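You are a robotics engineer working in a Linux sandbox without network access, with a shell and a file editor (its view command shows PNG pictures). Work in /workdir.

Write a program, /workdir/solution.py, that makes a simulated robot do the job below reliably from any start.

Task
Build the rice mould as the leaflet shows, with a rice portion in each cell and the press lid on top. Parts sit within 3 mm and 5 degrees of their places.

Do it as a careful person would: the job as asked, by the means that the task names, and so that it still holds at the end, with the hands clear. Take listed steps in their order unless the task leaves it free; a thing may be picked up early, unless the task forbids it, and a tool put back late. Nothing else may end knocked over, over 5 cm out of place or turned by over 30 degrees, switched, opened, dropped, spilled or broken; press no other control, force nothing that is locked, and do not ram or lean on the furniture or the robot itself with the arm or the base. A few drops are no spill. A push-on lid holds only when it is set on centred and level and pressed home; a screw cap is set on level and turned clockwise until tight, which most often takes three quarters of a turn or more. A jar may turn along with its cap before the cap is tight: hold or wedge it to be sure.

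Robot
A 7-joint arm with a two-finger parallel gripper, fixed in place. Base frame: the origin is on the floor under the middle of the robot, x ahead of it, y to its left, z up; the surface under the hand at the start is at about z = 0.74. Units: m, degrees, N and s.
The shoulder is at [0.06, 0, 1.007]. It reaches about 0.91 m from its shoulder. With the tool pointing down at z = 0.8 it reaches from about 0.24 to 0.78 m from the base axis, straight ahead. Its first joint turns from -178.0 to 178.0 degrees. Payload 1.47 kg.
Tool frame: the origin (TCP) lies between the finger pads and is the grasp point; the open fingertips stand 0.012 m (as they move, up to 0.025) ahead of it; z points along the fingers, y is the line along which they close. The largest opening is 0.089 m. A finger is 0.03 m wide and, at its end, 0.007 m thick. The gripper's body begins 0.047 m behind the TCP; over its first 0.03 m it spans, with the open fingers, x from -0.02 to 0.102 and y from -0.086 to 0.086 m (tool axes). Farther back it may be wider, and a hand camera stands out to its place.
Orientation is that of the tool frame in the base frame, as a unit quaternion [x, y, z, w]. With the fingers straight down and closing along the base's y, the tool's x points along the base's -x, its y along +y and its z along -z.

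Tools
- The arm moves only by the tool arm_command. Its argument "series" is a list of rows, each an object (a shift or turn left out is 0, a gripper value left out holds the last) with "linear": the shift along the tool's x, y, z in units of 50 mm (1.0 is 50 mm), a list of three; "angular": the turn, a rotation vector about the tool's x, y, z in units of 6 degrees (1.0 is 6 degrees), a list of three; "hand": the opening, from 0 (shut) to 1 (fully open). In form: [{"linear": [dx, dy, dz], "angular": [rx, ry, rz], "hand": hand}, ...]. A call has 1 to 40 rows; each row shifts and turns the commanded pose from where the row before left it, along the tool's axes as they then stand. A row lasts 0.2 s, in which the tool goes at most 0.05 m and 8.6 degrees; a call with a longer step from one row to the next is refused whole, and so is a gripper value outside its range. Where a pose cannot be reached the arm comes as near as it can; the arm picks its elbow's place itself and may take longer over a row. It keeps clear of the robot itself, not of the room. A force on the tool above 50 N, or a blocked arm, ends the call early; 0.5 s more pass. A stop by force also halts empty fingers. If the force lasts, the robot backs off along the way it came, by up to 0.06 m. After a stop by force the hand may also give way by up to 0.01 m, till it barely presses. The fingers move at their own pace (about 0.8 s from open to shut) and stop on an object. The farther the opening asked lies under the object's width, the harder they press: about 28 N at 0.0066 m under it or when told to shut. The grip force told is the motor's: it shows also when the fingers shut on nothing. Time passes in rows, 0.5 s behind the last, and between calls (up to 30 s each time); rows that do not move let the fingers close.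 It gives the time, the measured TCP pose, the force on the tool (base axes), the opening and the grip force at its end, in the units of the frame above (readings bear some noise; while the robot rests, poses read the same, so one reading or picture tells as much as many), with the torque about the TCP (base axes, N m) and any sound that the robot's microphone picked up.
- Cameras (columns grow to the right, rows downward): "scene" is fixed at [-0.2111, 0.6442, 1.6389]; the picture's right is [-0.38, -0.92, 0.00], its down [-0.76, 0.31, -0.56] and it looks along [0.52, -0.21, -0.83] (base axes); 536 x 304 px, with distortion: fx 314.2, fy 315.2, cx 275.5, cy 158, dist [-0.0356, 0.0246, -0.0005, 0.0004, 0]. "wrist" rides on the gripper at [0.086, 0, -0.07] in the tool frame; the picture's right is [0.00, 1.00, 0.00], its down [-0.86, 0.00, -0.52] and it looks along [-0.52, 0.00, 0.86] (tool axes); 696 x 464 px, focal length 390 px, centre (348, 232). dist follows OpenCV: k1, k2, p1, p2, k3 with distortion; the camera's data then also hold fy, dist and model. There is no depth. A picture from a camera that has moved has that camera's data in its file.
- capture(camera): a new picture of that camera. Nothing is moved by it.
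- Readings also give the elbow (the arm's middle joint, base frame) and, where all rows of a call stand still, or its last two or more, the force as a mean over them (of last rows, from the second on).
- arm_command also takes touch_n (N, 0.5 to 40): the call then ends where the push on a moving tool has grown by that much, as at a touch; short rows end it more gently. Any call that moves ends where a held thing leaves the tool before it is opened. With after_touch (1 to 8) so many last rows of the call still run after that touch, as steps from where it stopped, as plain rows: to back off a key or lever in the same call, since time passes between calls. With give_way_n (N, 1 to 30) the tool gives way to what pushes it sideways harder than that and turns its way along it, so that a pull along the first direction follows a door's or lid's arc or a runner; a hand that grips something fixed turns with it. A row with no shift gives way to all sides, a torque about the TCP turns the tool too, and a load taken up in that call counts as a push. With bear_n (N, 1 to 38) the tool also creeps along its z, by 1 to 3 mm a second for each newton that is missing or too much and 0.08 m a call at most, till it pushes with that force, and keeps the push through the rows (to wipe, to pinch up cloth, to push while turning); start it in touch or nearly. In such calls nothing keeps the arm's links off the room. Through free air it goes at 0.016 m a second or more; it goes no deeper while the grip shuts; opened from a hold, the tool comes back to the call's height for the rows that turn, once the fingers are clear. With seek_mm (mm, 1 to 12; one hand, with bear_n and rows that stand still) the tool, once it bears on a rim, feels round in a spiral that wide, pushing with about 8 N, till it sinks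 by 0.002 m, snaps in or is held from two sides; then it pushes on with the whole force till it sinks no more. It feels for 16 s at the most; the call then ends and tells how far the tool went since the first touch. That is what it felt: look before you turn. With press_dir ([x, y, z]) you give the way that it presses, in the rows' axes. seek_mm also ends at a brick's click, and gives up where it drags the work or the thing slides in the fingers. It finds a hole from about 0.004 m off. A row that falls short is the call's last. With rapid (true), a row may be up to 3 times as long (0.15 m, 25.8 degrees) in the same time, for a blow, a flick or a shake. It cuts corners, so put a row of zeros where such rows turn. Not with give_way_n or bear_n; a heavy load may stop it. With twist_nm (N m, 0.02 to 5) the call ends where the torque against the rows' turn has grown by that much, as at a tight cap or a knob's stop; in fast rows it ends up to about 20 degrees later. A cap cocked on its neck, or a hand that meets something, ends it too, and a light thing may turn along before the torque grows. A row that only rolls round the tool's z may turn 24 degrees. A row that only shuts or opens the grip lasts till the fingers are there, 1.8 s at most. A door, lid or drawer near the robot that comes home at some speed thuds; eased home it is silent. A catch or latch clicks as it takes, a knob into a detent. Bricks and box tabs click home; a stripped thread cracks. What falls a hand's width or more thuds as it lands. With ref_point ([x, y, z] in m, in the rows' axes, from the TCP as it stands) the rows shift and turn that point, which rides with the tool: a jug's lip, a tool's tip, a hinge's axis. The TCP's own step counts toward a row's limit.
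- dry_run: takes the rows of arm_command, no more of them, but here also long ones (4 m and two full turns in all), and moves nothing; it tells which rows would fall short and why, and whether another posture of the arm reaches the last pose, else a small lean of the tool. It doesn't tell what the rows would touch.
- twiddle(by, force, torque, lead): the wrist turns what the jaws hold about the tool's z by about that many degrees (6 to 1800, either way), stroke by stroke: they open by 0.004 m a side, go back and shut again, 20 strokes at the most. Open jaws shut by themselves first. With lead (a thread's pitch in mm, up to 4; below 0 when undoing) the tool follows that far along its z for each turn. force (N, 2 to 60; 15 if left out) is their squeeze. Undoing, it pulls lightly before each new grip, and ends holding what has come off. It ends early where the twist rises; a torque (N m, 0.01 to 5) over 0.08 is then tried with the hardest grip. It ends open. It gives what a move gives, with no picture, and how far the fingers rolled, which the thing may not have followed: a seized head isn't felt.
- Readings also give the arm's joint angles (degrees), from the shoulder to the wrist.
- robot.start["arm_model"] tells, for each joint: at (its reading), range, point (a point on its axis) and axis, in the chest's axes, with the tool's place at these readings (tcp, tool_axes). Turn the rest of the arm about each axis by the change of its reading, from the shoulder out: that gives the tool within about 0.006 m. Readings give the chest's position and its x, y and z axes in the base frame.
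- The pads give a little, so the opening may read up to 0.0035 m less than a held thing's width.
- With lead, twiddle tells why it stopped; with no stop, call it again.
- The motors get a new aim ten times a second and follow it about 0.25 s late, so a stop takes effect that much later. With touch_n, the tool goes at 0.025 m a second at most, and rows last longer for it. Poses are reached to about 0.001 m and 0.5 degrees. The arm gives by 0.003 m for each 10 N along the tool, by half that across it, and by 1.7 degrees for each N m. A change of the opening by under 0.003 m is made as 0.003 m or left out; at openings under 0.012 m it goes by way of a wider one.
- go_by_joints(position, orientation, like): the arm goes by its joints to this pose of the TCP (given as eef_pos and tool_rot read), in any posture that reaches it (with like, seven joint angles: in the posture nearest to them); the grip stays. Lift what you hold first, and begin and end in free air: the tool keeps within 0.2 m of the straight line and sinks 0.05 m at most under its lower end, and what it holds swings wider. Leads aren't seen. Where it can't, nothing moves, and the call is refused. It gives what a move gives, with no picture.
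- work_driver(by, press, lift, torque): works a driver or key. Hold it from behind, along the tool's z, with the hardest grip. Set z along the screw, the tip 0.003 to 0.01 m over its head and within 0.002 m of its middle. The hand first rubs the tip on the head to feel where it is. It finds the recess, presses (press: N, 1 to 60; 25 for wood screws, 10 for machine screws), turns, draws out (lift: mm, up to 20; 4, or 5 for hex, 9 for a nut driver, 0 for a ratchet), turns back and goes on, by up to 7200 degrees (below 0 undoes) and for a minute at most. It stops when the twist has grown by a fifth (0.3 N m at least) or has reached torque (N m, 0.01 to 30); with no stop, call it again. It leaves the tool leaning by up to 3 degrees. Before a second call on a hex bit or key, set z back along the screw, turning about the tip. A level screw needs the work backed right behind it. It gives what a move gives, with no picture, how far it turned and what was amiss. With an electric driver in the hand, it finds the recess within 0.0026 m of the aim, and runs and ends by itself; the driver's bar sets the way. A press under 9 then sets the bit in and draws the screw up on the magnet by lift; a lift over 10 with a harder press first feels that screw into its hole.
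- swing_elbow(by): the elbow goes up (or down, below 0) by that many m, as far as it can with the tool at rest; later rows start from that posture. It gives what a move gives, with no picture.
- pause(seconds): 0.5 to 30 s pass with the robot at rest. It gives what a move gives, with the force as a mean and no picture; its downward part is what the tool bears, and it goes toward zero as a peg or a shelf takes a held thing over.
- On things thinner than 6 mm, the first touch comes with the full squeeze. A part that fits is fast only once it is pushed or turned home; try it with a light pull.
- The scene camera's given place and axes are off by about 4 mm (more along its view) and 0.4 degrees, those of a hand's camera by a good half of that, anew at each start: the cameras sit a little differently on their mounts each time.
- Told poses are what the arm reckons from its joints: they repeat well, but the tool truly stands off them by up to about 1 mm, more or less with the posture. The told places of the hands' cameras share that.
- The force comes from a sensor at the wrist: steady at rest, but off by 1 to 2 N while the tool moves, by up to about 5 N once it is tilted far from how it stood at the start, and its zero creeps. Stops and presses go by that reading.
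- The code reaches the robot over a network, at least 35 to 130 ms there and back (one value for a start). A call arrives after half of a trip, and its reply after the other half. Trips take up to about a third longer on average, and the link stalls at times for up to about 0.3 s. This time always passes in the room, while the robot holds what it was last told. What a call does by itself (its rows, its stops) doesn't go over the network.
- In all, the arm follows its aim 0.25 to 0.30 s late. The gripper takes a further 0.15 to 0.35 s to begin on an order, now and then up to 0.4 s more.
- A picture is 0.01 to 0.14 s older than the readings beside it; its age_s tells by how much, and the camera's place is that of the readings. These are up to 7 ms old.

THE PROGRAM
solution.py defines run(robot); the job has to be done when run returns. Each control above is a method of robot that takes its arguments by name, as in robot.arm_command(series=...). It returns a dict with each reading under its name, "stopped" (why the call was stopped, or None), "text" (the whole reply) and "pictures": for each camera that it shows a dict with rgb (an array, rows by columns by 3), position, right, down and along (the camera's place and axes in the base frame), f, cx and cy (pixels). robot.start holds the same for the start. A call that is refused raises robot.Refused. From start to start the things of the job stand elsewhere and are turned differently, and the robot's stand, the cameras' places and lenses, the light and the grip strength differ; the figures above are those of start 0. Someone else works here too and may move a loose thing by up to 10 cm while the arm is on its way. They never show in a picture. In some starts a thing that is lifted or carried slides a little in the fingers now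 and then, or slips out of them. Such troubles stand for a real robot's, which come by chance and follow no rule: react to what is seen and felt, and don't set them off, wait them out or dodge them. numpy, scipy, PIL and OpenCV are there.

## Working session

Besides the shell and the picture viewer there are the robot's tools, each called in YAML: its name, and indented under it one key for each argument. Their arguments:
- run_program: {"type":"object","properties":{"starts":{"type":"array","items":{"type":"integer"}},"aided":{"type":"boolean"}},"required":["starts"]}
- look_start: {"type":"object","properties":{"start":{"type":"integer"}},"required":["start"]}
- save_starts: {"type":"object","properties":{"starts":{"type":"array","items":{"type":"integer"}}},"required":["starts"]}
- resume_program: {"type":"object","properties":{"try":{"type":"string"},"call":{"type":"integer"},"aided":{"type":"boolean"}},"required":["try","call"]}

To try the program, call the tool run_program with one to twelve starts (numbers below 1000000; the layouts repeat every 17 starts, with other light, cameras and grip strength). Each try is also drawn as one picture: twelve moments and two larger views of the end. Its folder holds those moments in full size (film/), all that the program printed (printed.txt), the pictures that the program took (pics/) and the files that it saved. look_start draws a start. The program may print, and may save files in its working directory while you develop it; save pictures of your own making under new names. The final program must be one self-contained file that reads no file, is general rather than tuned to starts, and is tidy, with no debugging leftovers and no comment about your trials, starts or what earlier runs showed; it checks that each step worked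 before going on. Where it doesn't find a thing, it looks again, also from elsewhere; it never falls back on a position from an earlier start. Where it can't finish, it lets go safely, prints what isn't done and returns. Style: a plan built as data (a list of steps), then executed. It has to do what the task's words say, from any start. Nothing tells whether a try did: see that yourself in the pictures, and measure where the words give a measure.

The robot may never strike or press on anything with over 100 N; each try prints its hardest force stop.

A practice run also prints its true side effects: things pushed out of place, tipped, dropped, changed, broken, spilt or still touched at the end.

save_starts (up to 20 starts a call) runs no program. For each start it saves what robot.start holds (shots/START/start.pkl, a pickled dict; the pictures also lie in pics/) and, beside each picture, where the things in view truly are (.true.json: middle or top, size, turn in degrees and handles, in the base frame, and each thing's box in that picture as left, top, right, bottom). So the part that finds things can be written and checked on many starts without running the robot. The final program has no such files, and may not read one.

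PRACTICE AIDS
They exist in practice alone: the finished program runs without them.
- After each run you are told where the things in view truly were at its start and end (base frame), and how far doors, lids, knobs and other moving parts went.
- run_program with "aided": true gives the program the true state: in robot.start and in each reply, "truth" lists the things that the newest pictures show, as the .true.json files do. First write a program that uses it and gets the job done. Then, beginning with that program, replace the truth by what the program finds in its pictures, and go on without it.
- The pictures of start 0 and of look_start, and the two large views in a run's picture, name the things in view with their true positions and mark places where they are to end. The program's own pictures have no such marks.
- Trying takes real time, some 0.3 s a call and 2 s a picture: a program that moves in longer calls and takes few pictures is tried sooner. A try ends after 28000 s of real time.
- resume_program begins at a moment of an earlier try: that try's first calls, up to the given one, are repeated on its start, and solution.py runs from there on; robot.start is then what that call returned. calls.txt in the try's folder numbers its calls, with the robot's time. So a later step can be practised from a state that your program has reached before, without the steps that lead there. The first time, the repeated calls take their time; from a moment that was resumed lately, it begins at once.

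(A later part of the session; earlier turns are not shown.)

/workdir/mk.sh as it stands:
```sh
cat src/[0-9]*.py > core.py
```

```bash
    """Places where a flat part can lie with a long edge standing out over the side of something, as (that thing, pose on it)."""
    out = []
    for ledge in [bench.base] * (bench.missing("wall") > 0) + bench.spare("rack") + bench.spare("lid"):
        others = [box for other in bench.standing(but=part) for box in other.boxes()[other is ledge:]]
        for turn in (0, 90, 180, 270):
            length, width = SIZE[ledge.kind][:2][::-1 if turn % 180 else 1]
            for along in (0, -0.07, 0.07) if length > 0.2 and part.name == "divider" else (0,):
                on_it = level(0, 0, 0, turn) @ pose((along, width / 2 - 0.005, SIZE[part.kind][2]))
                if clear_of(Part(part.kind, ledge.frame @ on_it).boxes(), others, 0.004):
                    out.append((ledge, on_it))

    def awkwardness(item):
        frame = item[0].frame @ item[1]
        return abs(wrap(yaw_of(frame) - 90 - bench.joints.bearing(frame[:3, 3]))) + 40 * (item[0].kind == "lid")

    return sorted(out, key=awkwardness)


def lay_on_ledge(bench, part, places):
    """Move a flat part to where a finger can get under it. Returns the part there, or None if there is no way."""
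    for ledge, on_it in ledges(bench, part):
        laid = Part(part.kind, ledge.frame @ on_it)
        if not choose_grasp(bench, laid, laid.uprights()[:1], places, but=part):
            continue
        grasp = choose_grasp(bench, part, [part], [(on_it @ turn, laid.frame @ turn) for turn in (np.eye(4), HALF_TURN)])
        if grasp:
            note("  ledge", ledge.kind, show(on_it))  #dev
            take(bench, part, grasp)
            bench.fly(raised(ledge.frame @ grasp.place @ inverse(bench.held.frame), 0.09))
            view, seen = bench.arm.look(), Part(ledge.kind, ledge.frame)
            if fit([view], seen, bench.carried(view.tool) + [p for p in bench.standing(but=ledge) if p is not ledge], reach=0.008) > 0.6:
                note("  ledge moved", show(inverse(ledge.frame) @ seen.frame))  #dev
                ledge.frame = seen.frame
            if not holds(bench):
                raise Trouble(f"the {part.name} has left the fingers")
            set_down(bench, ledge.frame @ grasp.place @ inverse(bench.held.frame))
            bench.loose.append(Part(part.kind, ledge.frame @ on_it))
            return bench.loose[-1]
    return None


def fetch(bench, name, indices):
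    """Take a loose part of that name for one of these places: the nearest that can be had."""
    if not bench.spare(name):
        bench.look_again(name, (bench.spare("rack") + [bench.base])[0].frame[:3, 3] if name == "divider" else None)
    turns = (0,) if name == "wall" else (0, 180)
    places = [(index, bench.place(name, index) @ level(0, 0, 0, turn)) for index in indices for turn in turns]
    # A fallen wall needs the empty base to lie on, and a fallen divider the empty rack.
    for part in sorted(bench.spare(name), key=lambda part: (part.flat != (name == "wall"), bench.joints.radius(part.frame[:3, 3]))):
        grasp = choose_grasp(bench, part, part.uprights(), places)
        if part.flat and not grasp:
            part = lay_on_ledge(bench, part, places)
            grasp = part and choose_grasp(bench, part, part.uprights(), places)
        if grasp:
            return take(bench, part, grasp)
    for part in bench.spare(name)[:1]:
        bench.look_again(name, part.frame[:3, 3])
    raise Trouble(f"no {name} can be found and taken")
OPT = []  #dev
E
cat > src/80_steps.py <<'E'

# ---------------------------------------------------------------- putting a part in

# Where the hand stops to look on its way in: ahead of, beside and above its place.
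STATIONS = {"wall": ((0.07, 0, 0.07), (0, 0, 0.02)), "divider": ((0, 0, 0.055),), "rice": ((0, 0, 0.06),), "lid": ((0, 0.13, 0.08),)}
# How deep each part goes into its fit, and the play of the lid's pads along and across the mould.
ENTRY = {"wall": GROOVE_DEPTH, "divider": SIZE["divider"][2], "lid": LID_PADS}
LID_PLAY = (0.0056, 0.016)


def hold_in(view, held, grip):
    """The true pose of a held part, which may have slid in the fingers. None if it is not made out."""
    if held.kind == "rice":
        if grip is not GRIPS["rice"][0]:
            return held.frame
        length, _, height = SIZE["rice"]
        slide = slide_of(view, "rice", held.frame @ pose(-Z * height / 2), (length / 2, height / 2), 0.01, (1,), (0.005, 0.0005))
        return None if slide is None or abs(slide[0]) > 0.012 else held.frame @ pose(slide)
    if held.kind == "divider":
        slide = divider_slide(view, held, ends=(1, -1), spread=(0.005, 0.005))
        if slide is None:
            return None
        held.frame = held.frame @ pose(slide)
        return held.frame if fit([view], held, (), 0, (0, 0.001, 0, 0.1, 0, 0.5)) > 0.4 else None
    if held.kind == "wall":
        turns, spread, search = (np.eye(4), HALF_TURN), (0.005, 0.001, 0.004, 0.1, 4.0, 0.5), (0, 2, 4)
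    else:
        turns, spread, search = (np.eye(4),), (0, 0.0002, 0.004, 0.1, 4.0, 0.3), (2, 4)
    best, frame = 0.55, None
    for slide in np.arange(0, grip.bites[0] + 0.002, 0.008):
        for turn in turns:
            part = Part(held.kind, raised(held.frame @ turn, -slide))
            quality = fit([view], part, (), 0.008, spread, search) - 3 * slide
            if quality > best:
                best, frame = quality, part.frame
        if best > 0.8:
            break
    note("  hold quality %.2f" % best)  #dev
    return frame


def check_hold(bench, view):
    name = bench.held.kind
    note("  inhand", bench.arm.opening, bench.arm.reading["grasp_force"], true_off(bench, bench.carried(view.tool)[0]))  #dev
    if not holds(bench):
        raise Trouble(f"the {name} has left the fingers")
    frame = hold_in(view, *bench.carried(view.tool), bench.grasp.grip)
    if frame is None:
        raise Trouble(f"the {name} does not sit in the fingers as it should")
    note("  held", show(inverse(view.tool @ bench.held.frame) @ frame), true_off(bench, Part(name, frame)))  #dev
    bench.held.frame = inverse(view.tool) @ frame


def tool_for(bench, index):
    """The tool pose that brings the held part to its place, the easier way round."""
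    kind = bench.held.kind
    tools = [bench.place(kind, index) @ level(0, 0, 0, turn) @ inverse(bench.held.frame) for turn in (0, 180)[:1 + (kind != "wall")]]
    return min(tools, key=bench.joints.strain)


def feel(bench, *targets, **options):
    """Move the held part until it touches something. Returns whether it did."""
    stopped = bench.arm.move(*targets, **options)
    if not holds(bench):
        raise Trouble(f"the {bench.held.kind} has left the fingers")
    return bool(stopped)


def seat(bench, tool):
    """Lower the held part into its fit, feeling round for it if it comes to stand on the rim."""
    arm, entry = bench.arm, ENTRY[bench.held.kind]
    bench.go(raised(tool, entry + 0.008))
    for size in (0, 0.0015, 0.003):
        if size:
            ring = ((0, 1), (0, -1), (1, -1), (1, 1), (-1, 1), (-1, -1), (0, 0))
            way = level(0, 0, 0, yaw_of(tool))[:3, :2]
            feel(bench, *[pose(size * way @ corner) @ arm.goal for corner in ring], step=0.0008, bear_n=4,
                 press_dir=(-arm.goal[2, :3]).tolist())
            feel(bench, raised(tool, arm.goal[2, 3] - tool[2, 3] + 0.001))
        feel(bench, raised(tool, -0.005), step=0.002, touch_n=3)
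        note("  seat", size, show(inverse(tool) @ arm.tool), arm.reading["wrist_force"], arm.reading["ft_torque"])  #dev
        if arm.tool[2, 3] < tool[2, 3] + min(0.4 * entry, 0.006):
            return
    bench.go(raised(tool, entry + 0.01))
    raise Trouble(f"the {bench.held.kind} does not go in")


def centre_lid(bench):
    """The lid's pads have play in the cells: feel for both ends of it, along and across, and stop in the middle."""
    arm = bench.arm
    middle = raised(arm.goal, 0.002)
    for axis, play in zip(bench.base.frame[:3, :2].T, LID_PLAY):
        ends = []
        for sign in (1, -1):
            feel(bench, middle, step=0.002, rest=2)
            if feel(bench, pose(sign * (play + 0.003) * axis) @ middle, step=0.0007, touch_n=2.5):
                ends.append((arm.tool - middle)[:3, 3] @ axis)
        note("  centre", np.round(ends, 4))  #dev
        if len(ends) == 2 and abs(ends[0] - ends[1] - play) < 0.004:
            middle = pose(np.mean(ends) * axis) @ middle
    feel(bench, middle, step=0.002, rest=2)
    feel(bench, raised(middle, -0.006), step=0.001, touch_n=2)


def put(bench):
    """Bring the held part to its place and let go of it."""
    arm, kind, index = bench.arm, bench.held.kind, bench.grasp.place
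    for ahead, aside, height in STATIONS[kind]:
        tool = tool_for(bench, index)
        bench.fly(pose(level(0, 0, 0, yaw_of(tool))[:3, :3] @ (ahead, aside, height)) @ tool)
        view = arm.look()
        check_hold(bench, view)
        bench.follow_base(view)
        if bench.walls_lean():
            raise Trouble("a wall leans in its groove")
    tool = tool_for(bench, index)
    if np.linalg.norm(turn_of(inverse(arm.goal) @ tool)) > 25:
        raise Trouble(f"the {kind} has to come in the other way round")
    if kind == "rice":
        tool = raised(tool, MOULD_TOP + 0.002 - lowest(finger_boxes(tool, bench.grasp.grip.width)))
        bench.go(raised(tool, 0.022))
        if feel(bench, tool, step=0.004, touch_n=2) and arm.tool[2, 3] > tool[2, 3] + 0.004:
            raise Trouble("the rice portion does not go in")
    elif kind == "lid":
        bench.go(raised(tool, 0.08))
        seat(bench, tool)
        centre_lid(bench)
    else:
        seat(bench, tool)
    let_go(bench)


def verify(bench, kind, index):
    """Look at the place of a part that has left the hand, and note it as built in if it sits there."""
    if kind == "lid":
        ends = [bench.base.frame @ level(0, 0, 0, turn) @ pose((0.10, 0, 0.19)) @ DOWN for turn in (0, 180)]
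        bench.fly(min(ends, key=lambda tool: bench.joints.strain(tool) + 100 * bench.joints.radius(tool[:3, 3])))
    view = bench.arm.look()
    if kind == "lid":
        fit([view], bench.base, [Part(kind, bench.place(kind, index))] + bench.standing()[-13:])
    elif kind != "wall":
        bench.track(view)
    place, others = bench.place(kind, index), bench.standing()
    part = Part(kind, place)
    if kind == "rice":
        ridge = view.project(apply(place, [(x, y, -0.003) for x in (-0.012, 0, 0.012) for y in (-0.005, 0, 0.005)]))
        seen = view.sample(view.colour(kind), ridge).mean() > 0.6
        note("  check rice", view.sample(view.colour(kind), ridge).mean())  #dev
    elif kind == "divider":
        quality = fit([view], part, others, 0.003, (0, 0.002, 0, 0, 0, 2.0), (1,))
        slide = divider_slide(view, part, ends=(-1,), spread=(0.0001, 0.02))
        seen = quality > 0.6 and slide is not None
        part.frame = part.frame @ pose(slide if seen else (0, 0, 0))
        note("  check %.2f" % quality, show(inverse(place) @ part.frame))  #dev
    else:
        quality = fit([view], part, (), 0.012, (0.01, 0.01, 0.005, 0.2, 2.0, 3.0), (0, 1, 2))
        seen = quality > 0.6
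        note("  check %.2f" % quality, show(inverse(place) @ part.frame))  #dev
    off = inverse(place) @ part.frame
    note("  placed", true_off(bench, Part(kind, bench.base.frame @ place_of(kind, index))))  #dev
    if seen and np.all(np.abs(off[:3, 3]) < (0.0035, 0.0035, 0.004)) and np.linalg.norm(turn_of(off)) < 3:
        bench.built[kind, index] = place_of(kind, index)
        return
    if seen:
        bench.loose.append(part)
    else:
        bench.look_again(kind, place[:3, 3])
    raise Trouble(f"the {kind} does not sit in its place")


def right_walls(bench):
    """Pinch each wall by its top, so that one that leans in its groove stands upright again."""
    arm = bench.arm
    for index in (0, 1):
        place = bench.base.frame @ place_of("wall", index)
        tool = min((place @ level(0, 0, fingertip(0.012) - 0.006, turn) @ DOWN for turn in (0, 180)), key=bench.joints.strain)
        bench.fly(raised(tool, 0.015), opening=0.03)
        if not arm.move(tool, step=0.003, touch_n=3):
            arm.grip(SIZE["wall"][1] + 0.001)
            arm.grip(0.03)
        bench.built["wall", index] = place_of("wall", index)
    bench.go(raised(arm.goal, 0.05), opening=FULL_OPENING)
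    bench.follow_base(arm.look())


def true_off(bench, part):  #dev
    truth = bench.arm.truth  #dev
    if not truth:  #dev
        return ""  #dev
    truth = truth["things"] if isinstance(truth, dict) else truth  #dev
    mid = apply(part.frame, (0, 0, 0.004 if part.kind == "lid" else -SIZE[part.kind][2] / 2))  #dev
    c = [t for t in truth if part.name in t["name"] and "rack" not in t["name"]]  #dev
    if not c:  #dev
        return "T none"  #dev
    t = min(c, key=lambda t: np.linalg.norm(t["centre"] - mid))  #dev
    d = (t["centre"] - mid) @ part.frame[:3, :3] * 1000  #dev
    return "T(%.1f %.1f %.1f yaw %.0f tilt %.0f)" % (*d, wrap(t["yaw"] + 90 * (part.name in ("rice", "divider")) - yaw_of(part.frame), 180), t["tilt"])  #dev
def dump(bench, kind):  #dev
    truth = bench.arm.truth or []  #dev
    truth = truth["things"] if isinstance(truth, dict) else truth  #dev
    note("  TRUTH", [(t["name"][-4:], t["centre"], t["yaw"], t["tilt"]) for t in truth if kind in t["name"]])  #dev


# ---------------------------------------------------------------- the plan

def measure_base(bench):
    """Find the base and use it to measure how the wrist camera sits."""
    found = bench.survey({"base": 1})
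    if not found:
        raise Trouble("the base is not to be seen")
    bench.arm.correction = calibrate(bench.look_round(found[0].frame[:3, 3], ROUND_THE_BASE), found[0])
    note("cal", show(bench.arm.correction), show(found[0].frame))  #dev
    bench.base = found[0]


def find_parts(bench):
    bench.restock({"wall": 2, "rack": 1, "rice": 3, "lid": 1})
    bench.loose += [divider for rack in bench.spare("rack") for divider in dividers_in(rack)]


def after_slip(bench):
    """The fingers have lost their part: see where it has gone. It may even have dropped into its place."""
    (part,), place = bench.carried(bench.arm.tool), bench.grasp.place
    note("LOST", part.kind, show(part.frame))  #dev
    bench.held = None
    bench.go(raised(bench.arm.goal, 0.03), opening=FULL_OPENING, rest=4)
    if not part.flat and gap(part.frame, bench.place(part.kind, place)) < 0.01:
        return verify(bench, part.kind, place)
    bench.look_again(part.name, part.frame[:3, 3])
    dump(bench, part.name)  #dev


def build(bench, name, indices, count):
    """Build in parts of that name, at these places, until so many of them sit there."""
    if bench.held and not holds(bench):
        after_slip(bench)
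    if bench.held and (bench.tries_in_hand >= 2 or bench.held.flat or bench.walls_lean()):
        put_back(bench)
    if bench.walls_lean():
        right_walls(bench)
    free = [index for index in indices if (name, index) not in bench.built]
    if len(indices) - len(free) < count:
        if not bench.held:
            fetch(bench, name, free)
        bench.tries_in_hand += 1
        put(bench)
        verify(bench, name, bench.grasp.place)


def clear_hand(bench):
    """Lay down what is still held and lift the open hand clear."""
    if bench.held and holds(bench):
        put_back(bench)
    bench.held = None
    bench.go(raised(bench.above(bench.arm.goal), 0.02), opening=FULL_OPENING)


PLAN = ([("find the base", measure_base, ()), ("find the parts", find_parts, ())]
        + [(f"wall {count}", build, ("wall", (0, 1), count)) for count in (1, 2)]
        + [(f"divider {index + 1}", build, ("divider", (index,), 1)) for index in (0, 5, 2, 3, 1, 4)]
        + [(f"rice portion {index + 1}", build, ("rice", (index,), 1)) for index in range(5)]
        + [("press lid", build, ("lid", (0,), 1))])


def attempt(robot, bench, name, step, arguments, tries):
    """Run a step until it works. Returns whether it did."""
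    for _ in range(tries):
        try:
            step(bench, *arguments)
            return True
        except (Trouble, robot.Refused) as trouble:
            print(f"{name}: {trouble}")
            note("TROUBLE", str(trouble)[:70])  #dev
    return False


def run(robot):
    bench = Bench(robot)
    for number, (name, step, arguments) in enumerate(PLAN):
        note("==", name)  #dev
        if not attempt(robot, bench, name, step, arguments, tries=7):
            print("Not done:", ", ".join(name for name, _, _ in PLAN[number:]))
            break
    attempt(robot, bench, "clear the hand", clear_hand, (), tries=3)
    print("END" + " " * 3000)  #dev
E
rm src/70_steps.py
python3 - <<'E'
def sub(f,a,b,n=1):
    s=open(f).read(); assert a in s,(f,a); open(f,'w').write(s.replace(a,b,n))
sub('/workdir/src/10_head.py','HANDLE = (0.100','COUNT = {"base": 1, "wall": 2, "divider": 6, "rack": 1, "rice": 5, "lid": 1}\nHANDLE = (0.100')
sub('/workdir/src/10_head.py','CLOCK = [None]','''# Close looks at one thing from three sides: turn of the hand, distance of the camera, lean of the hand.
ROUND_THE_BASE = ((110, 0.205, 5), (-110, 0.205, 5), (0, 0.29, 15))
ROUND_A_STRAY = ((110, 0.23, 0), (-110, 0.23, 0), (0, 0.27, 25))
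CLOCK = [None]''')
sub('/workdir/src/30_view.py','def calibrate(views, base):','''def divider_slide(view, divider, ends, spread):
    length, _, height = SIZE["divider"]
    return slide_of(view, "divider", divider.frame @ pose(-Z * height / 2), (length / 2, height / 2), 0.0007, ends, spread)


def calibrate(views, base):''')
E
cat > t_plan.py <<'E'
import pickle,time,sys
from core import *
import core
from t_find import truth
class R: pass
def bench(n):
    r=R(); r.start=pickle.load(open(f'shots/{n}/start.pkl','rb')); b=Bench(r)
    for k,c,yaw in truth(n):
        z={'divider':0.792,'rice':0.777,'lid':0.76}.get(k,TABLE+SIZE[k][2]); p=Part(k,level(c[0],c[1],z,yaw))
        if k=='base': b.base=p
        else: b.loose.append(p)
    return b
if __name__=='__main__':
  for n in range(17):
    b=bench(n); out=[]
    core.note=lambda *a: out.append(a[1:7]) if any(a[3:6]) else None
    t0=time.time()
    for kind in ('wall','divider','rice','lid'):
        for i,p in enumerate(sorted([p for p in b.loose if p.kind==kind],key=lambda p:b.joints.radius(p.frame[:3,3]))):
            if not choose_grasp(b,p,[p],[(i,b.base.frame@place_of(kind,i)@level(0,0,0,t)) for t in ((0,) if kind=='wall' else (0,180))]): out.append(('NOWAY',kind))
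            b.loose.remove(p); b.built[kind,i]=place_of(kind,i)
    print(n,'%.1fs'%(time.time()-t0),' '.join(' '.join(map(str,o))+';' for o in out))
E
sh mk.sh; python3 t_plan.py
```

```text
0 0.6s wall r 0.762 0 12 5 0.033; rice r 0.724 0 -6 0 0.019; rice r 0.734 0 0 -5 0.019;
1 0.4s 
2 0.4s wall r 0.783 0 6 15 0.033;
3 0.4s wall r 0.738 0 12 0 0.033;
4 0.4s wall r 0.722 0 6 0 0.033;
5 0.4s 
6 0.7s wall r 0.772 0 0 -15 0.033; wall r 0.869 0.07 30 10 0.033; lid r 0.729 0 0 5 0.024;
7 0.4s lid r 0.746 0 -6 -5 0.024;
8 0.4s 
9 0.7s wall r 0.806 0 -30 -5 0.033; wall r 0.863 0 6 40 0.033; lid r 0.803 0 0 20 0.021;
10 0.4s wall r 0.724 0 6 0 0.033; rice r 0.742 0 -12 0 0.019; rice r 0.757 0 -18 0 0.019; lid r 0.766 0 0 15 0.024;
11 0.4s rice r 0.747 0 -12 0 0.019;
12 0.5s 
13 0.4s wall r 0.785 0 0 20 0.033;
14 0.4s 
15 0.5s wall r 0.798 0 6 20 0.033; lid r 0.719 0 -6 0 0.024;
16 0.4s lid r 0.724 0 6 0 0.024;
```

```bash
cd /workdir && sh mk.sh && wc -l src/*.py core.py && cat src/10_head.py src/20_shapes.py
```

```text
   108 src/10_head.py
   149 src/20_shapes.py
   306 src/30_view.py
   213 src/40_find.py
   202 src/50_arm.py
   236 src/60_bench.py
   230 src/70_take.py
   285 src/80_steps.py
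  1729 core.py
  3458 total
"""Build the rice mould: two walls, six dividers, five rice portions and the press lid.

Every part is found and measured with the wrist camera by fitting its known edges to the picture.
The plan is a list of steps; each step looks, acts and checks its result, and is tried again if it failed.
"""
import collections
import copy
import itertools

import cv2
import numpy as np
from scipy.ndimage import gaussian_filter1d, maximum_filter1d
from scipy.optimize import least_squares
from scipy.spatial.transform import Rotation

# Lengths are in metres and angles in degrees. A part's frame lies in the middle of its top face,
# with x along its length and z up; a wall's slots open towards its -y.
TABLE = 0.74
BASE_TOP = TABLE + 0.026
MOULD_TOP = BASE_TOP + 0.040
GROOVE_Y, GROOVE_LENGTH, GROOVE_WIDTH, GROOVE_DEPTH = 0.035, 0.2622, 0.0138, 0.010
SLOT_X = 0.046 * (np.arange(6) - 2.5)
SLOT_WIDTH, SLOT_DEPTH = 0.0054, 0.005
CELL_X = 0.046 * (np.arange(5) - 2.0)
RACK_X = 0.036 * (np.arange(6) - 2.5)
SIZE = {
    "base": (0.296, 0.112, 0.026),
    "wall": (0.260, 0.012, 0.050),
    "divider": (0.066, 0.004, 0.040),
    "rack": (0.220, 0.080, 0.022),
    "rice": (0.051, 0.033, 0.033),
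    "lid": (0.260, 0.082, 0.014),
    "flat wall": (0.260, 0.050, 0.012),
    "flat divider": (0.066, 0.040, 0.004),
}
COUNT = {"base": 1, "wall": 2, "divider": 6, "rack": 1, "rice": 5, "lid": 1}
HANDLE = (0.100, 0.022, 0.028)
LID_PADS = 0.006
FULL_OPENING = 0.0888
X, Y, Z = np.eye(3)


class Trouble(Exception):
    """Something did not go as it should; the step is begun again with a fresh look."""


# ---------------------------------------------------------------- poses (4 x 4 matrices)

def pose(shift=(0, 0, 0), turn=(0, 0, 0)):
    out = np.eye(4)
    out[:3, :3] = Rotation.from_rotvec(turn, degrees=True).as_matrix()
    out[:3, 3] = shift
    return out


def level(x, y, z, yaw):
    return pose((x, y, z), (0, 0, yaw))


def inverse(frame):
    return np.linalg.inv(frame)


def apply(frame, points):
    return np.asarray(points) @ frame[:3, :3].T + frame[:3, 3]


def turn_of(frame):
    return Rotation.from_matrix(frame[:3, :3]).as_rotvec(degrees=True)


def yaw_of(frame):
    return np.degrees(np.arctan2(frame[1, 0], frame[0, 0]))


def lean_of(frame):
    """How far the frame's z stands off the plumb line, pointing up or down."""
    return np.degrees(np.arccos(min(abs(frame[2, 2]), 1.0)))


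def wrap(angle, period=360.0):
    return (angle + period / 2) % period - period / 2


def raised(frame, height):
    return pose((0, 0, height)) @ frame


def gap(a, b):
    """Level distance between the origins of two frames."""
    return float(np.linalg.norm(a[:2, 3] - b[:2, 3]))


HALF_TURN = pose(turn=(0, 0, 180))
DOWN = pose(turn=(180, 0, 0))
MOUNT = pose((0.0856, 0, -0.0703), (0, -31.14, 0)) @ pose(turn=(0, 0, 90))


# Rings of places from which the table is searched: camera radius, height, lean of the hand, turns from straight ahead.
SURVEY = [(0.52, 1.30, 29, (0, 30, -30)), (0.70, 1.15, 35, (18, -18, 0, 42, -42)), (0.42, 1.15, 28, (22, -22, 60, -60))]
# Close looks at one thing from three sides: turn of the hand, distance of the camera, lean of the hand.
ROUND_THE_BASE = ((110, 0.205, 5), (-110, 0.205, 5), (0, 0.29, 15))
ROUND_A_STRAY = ((110, 0.23, 0), (-110, 0.23, 0), (0, 0.27, 25))
CLOCK = [None]  #dev
def note(*a):  #dev
    print("%6.1f" % (CLOCK[0].reading["t"] if CLOCK[0] else 0), *a)  #dev
def show(f):  #dev
    return "[%.2f %.2f %.2f | %.2f %.2f %.2f]" % (*(f[:3, 3] * 1000), *turn_of(f))  #dev

# ---------------------------------------------------------------- shapes of the parts

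# What an edge parts: wood or green from its background, a lit top from a hollow, a white top from anything.
WOOD, GREEN, LIT, WHITE = range(4)
EDGE_POINT = np.dtype([("at", float, 3), ("along", float, 3), ("face", float, 3), ("side", float, 3),
                       ("look", int), ("outline", bool), ("round", float), ("weight", float)])


def edge(start, end, face, side, look, outline=False, rounding=0.0, step=0.004, weight=1.0):
    """Points on the edge between two faces. An outline edge counts only where it bounds the silhouette."""
    start, end = np.array(start, float), np.array(end, float)
    length = np.linalg.norm(end - start)
    count = max(2, int(length / step))
    margin = min(0.002 / length, 0.35)
    points = np.zeros(count, EDGE_POINT)
    points["at"] = start + np.linspace(margin, 1 - margin, count)[:, None] * (end - start)
    points["along"], points["face"], points["side"] = (end - start) / length, face, side
    points["look"], points["outline"], points["round"], points["weight"] = look, outline, rounding, weight
    return points


def rim(corners, look, **options):
    """The edges of a top face, which lies to the left of the way from corner to corner."""
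    corners = np.array([(x, y, 0.0) for x, y in corners])
    out = []
    for start, end in zip(corners, np.roll(corners, -1, axis=0)):
        side = np.cross(end - start, Z)
        short = np.linalg.norm(side) < 0.02
        out.append(edge(start, end, Z, side / np.linalg.norm(side), look, weight=2.0 if short else 1.0, **options))
    return out


def rectangle(length, width, x=0.0, y=0.0):
    return [(x + a * length / 2, y + b * width / 2) for a, b in ((-1, -1), (1, -1), (1, 1), (-1, 1))]


def box_outline(size, look, rounding, step):
    half, middle = np.array(size) / 2 - rounding, -Z * size[2] / 2
    out = []
    for along, first, second in ((X, Y, Z), (Y, Z, X), (Z, X, Y)):
        for face in (first, -first):
            for side in (second, -second):
                at = middle + half * (face + side)
                out.append(edge(at - half * along, at + half * along, face, side, look, True, rounding, step))
    return out


def wall_corners():
    length, width, _ = np.array(SIZE["wall"]) / 2
    corners = [(-length, -width)]
    for x in SLOT_X:
        left, right, bottom = x - SLOT_WIDTH / 2, x + SLOT_WIDTH / 2, SLOT_DEPTH - width
        corners += [(left, -width), (left, bottom), (right, bottom), (right, -width)]
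    return corners + [(length, -width), (length, width), (-length, width)]


def make_edges():
    grooves = [rim(rectangle(GROOVE_LENGTH, GROOVE_WIDTH, y=y)[::-1], LIT) for y in (-GROOVE_Y, GROOVE_Y)]
    edges = {
        "base": rim(rectangle(*SIZE["base"][:2]), WOOD, outline=True) + grooves[0] + grooves[1],
        "wall": rim(wall_corners(), WHITE),
        "divider": box_outline(SIZE["divider"], GREEN, 0.0007, 0.002),
        "rack": box_outline(SIZE["rack"], WOOD, 0.0005, 0.004),
        "lid": box_outline(SIZE["lid"], WOOD, 0.001, 0.004),
        "flat wall": rim(rectangle(*SIZE["flat wall"][:2]), WHITE),
        "flat divider": box_outline(SIZE["flat divider"], GREEN, 0.0007, 0.002),
    }
    return {kind: np.concatenate(parts) for kind, parts in edges.items()}


EDGES = make_edges()
OUTLINES = {kind: np.concatenate(rim(rectangle(*SIZE[kind][:2]), WOOD)) for kind in ("wall", "flat wall", "rack", "lid")}
OUTLINES["base"] = EDGES["base"]


class Part:
    """A part at a pose. A wall or divider that has fallen over is of a flat kind, with a broad face as its top."""

    def __init__(self, kind, frame):
        self.kind, self.frame = kind, frame
        self.name = kind.split()[-1]
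        self.flat = self.name != kind

    def uprights(self):
        """The part itself, or a flat part read with either long edge as its top."""
        if not self.flat:
            return [self]
        _, height, thickness = SIZE[self.kind]
        edge_up = pose((0, height / 2, -thickness / 2), (-90, 0, 0))
        return [Part(self.name, self.frame @ turn @ edge_up) for turn in (np.eye(4), HALF_TURN)]

    def covers(self, point, margin=0.0):
        return bool(np.all(np.abs(apply(inverse(self.frame), point)[:2]) < np.array(SIZE[self.kind][:2]) / 2 + margin))

    def boxes(self):
        """The solids of the part as (frame of the middle, half size)."""
        size = np.array(SIZE[self.kind])
        out = [(self.frame @ pose(-Z * size[2] / 2), size / 2)]
        if self.kind == "lid":
            out.append((self.frame @ pose(Z * HANDLE[2] / 2), np.array(HANDLE) / 2))
            out.append((self.frame @ pose(-Z * (size[2] + LID_PADS / 2)), np.array([0.11, 0.027, LID_PADS / 2])))
        return out


def box_corners(frame, half):
    return apply(frame, np.array([(a, b, c) for a in (-1, 1) for b in (-1, 1) for c in (-1, 1)]) * half)


def fingertip(opening):
    """How far the fingertips stand ahead of the TCP: the fingers swing back as they open."""
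    return float(np.interp(opening, [0, 0.013, 0.033, 0.053, 0.07, 0.089], [0.0242, 0.0251, 0.0247, 0.022, 0.0183, 0.0122]))


def finger_boxes(tool, opening):
    """Tips, pads and links of the two fingers."""
    tip = fingertip(opening)
    out = []
    for sign in (-1, 1):
        for width, thickness, low, high in ((0.030, 0.007, 0, 0.018), (0.032, 0.014, 0.018, 0.045), (0.036, 0.027, 0.043, 0.065)):
            middle = (0, sign * (opening + thickness) / 2, tip - (low + high) / 2)
            out.append((tool @ pose(middle), np.array([width, thickness, high - low]) / 2))
    return out


def hand_boxes(tool, opening):
    """The fingers, their links and the camera."""
    return finger_boxes(tool, opening) + [(tool @ pose((0, 0, -0.087)), np.array([0.022, 0.05 + 0.4 * opening, 0.04])),
                                          (tool @ pose((0.06, 0, -0.077)), np.array([0.044, 0.045, 0.03]))]


def clearance(first, second):
    """The gap between two boxes along the axis that parts them best; below zero where they overlap."""
    (frame_a, half_a), (frame_b, half_b) = first, second
    a, b = frame_a[:3, :3].T, frame_b[:3, :3].T
    axes = np.vstack([a, b, np.cross(a[:, None], b[None]).reshape(9, 3)])
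    lengths = np.linalg.norm(axes, axis=1)
    axes = axes[lengths > 0.05] / lengths[lengths > 0.05, None]
    return float((np.abs(axes @ (frame_a - frame_b)[:3, 3]) - np.abs(axes @ a.T) @ half_a - np.abs(axes @ b.T) @ half_b).max())


def clear_of(boxes, obstacles, margin):
    """Whether all boxes keep that far from all obstacles."""
    return all(np.linalg.norm((a[0] - b[0])[:3, 3]) > np.linalg.norm(a[1]) + np.linalg.norm(b[1]) + margin
               or clearance(a, b) > margin for a in boxes for b in obstacles)


def lowest(boxes):
    return min(box_corners(*box)[:, 2].min() for box in boxes)
```

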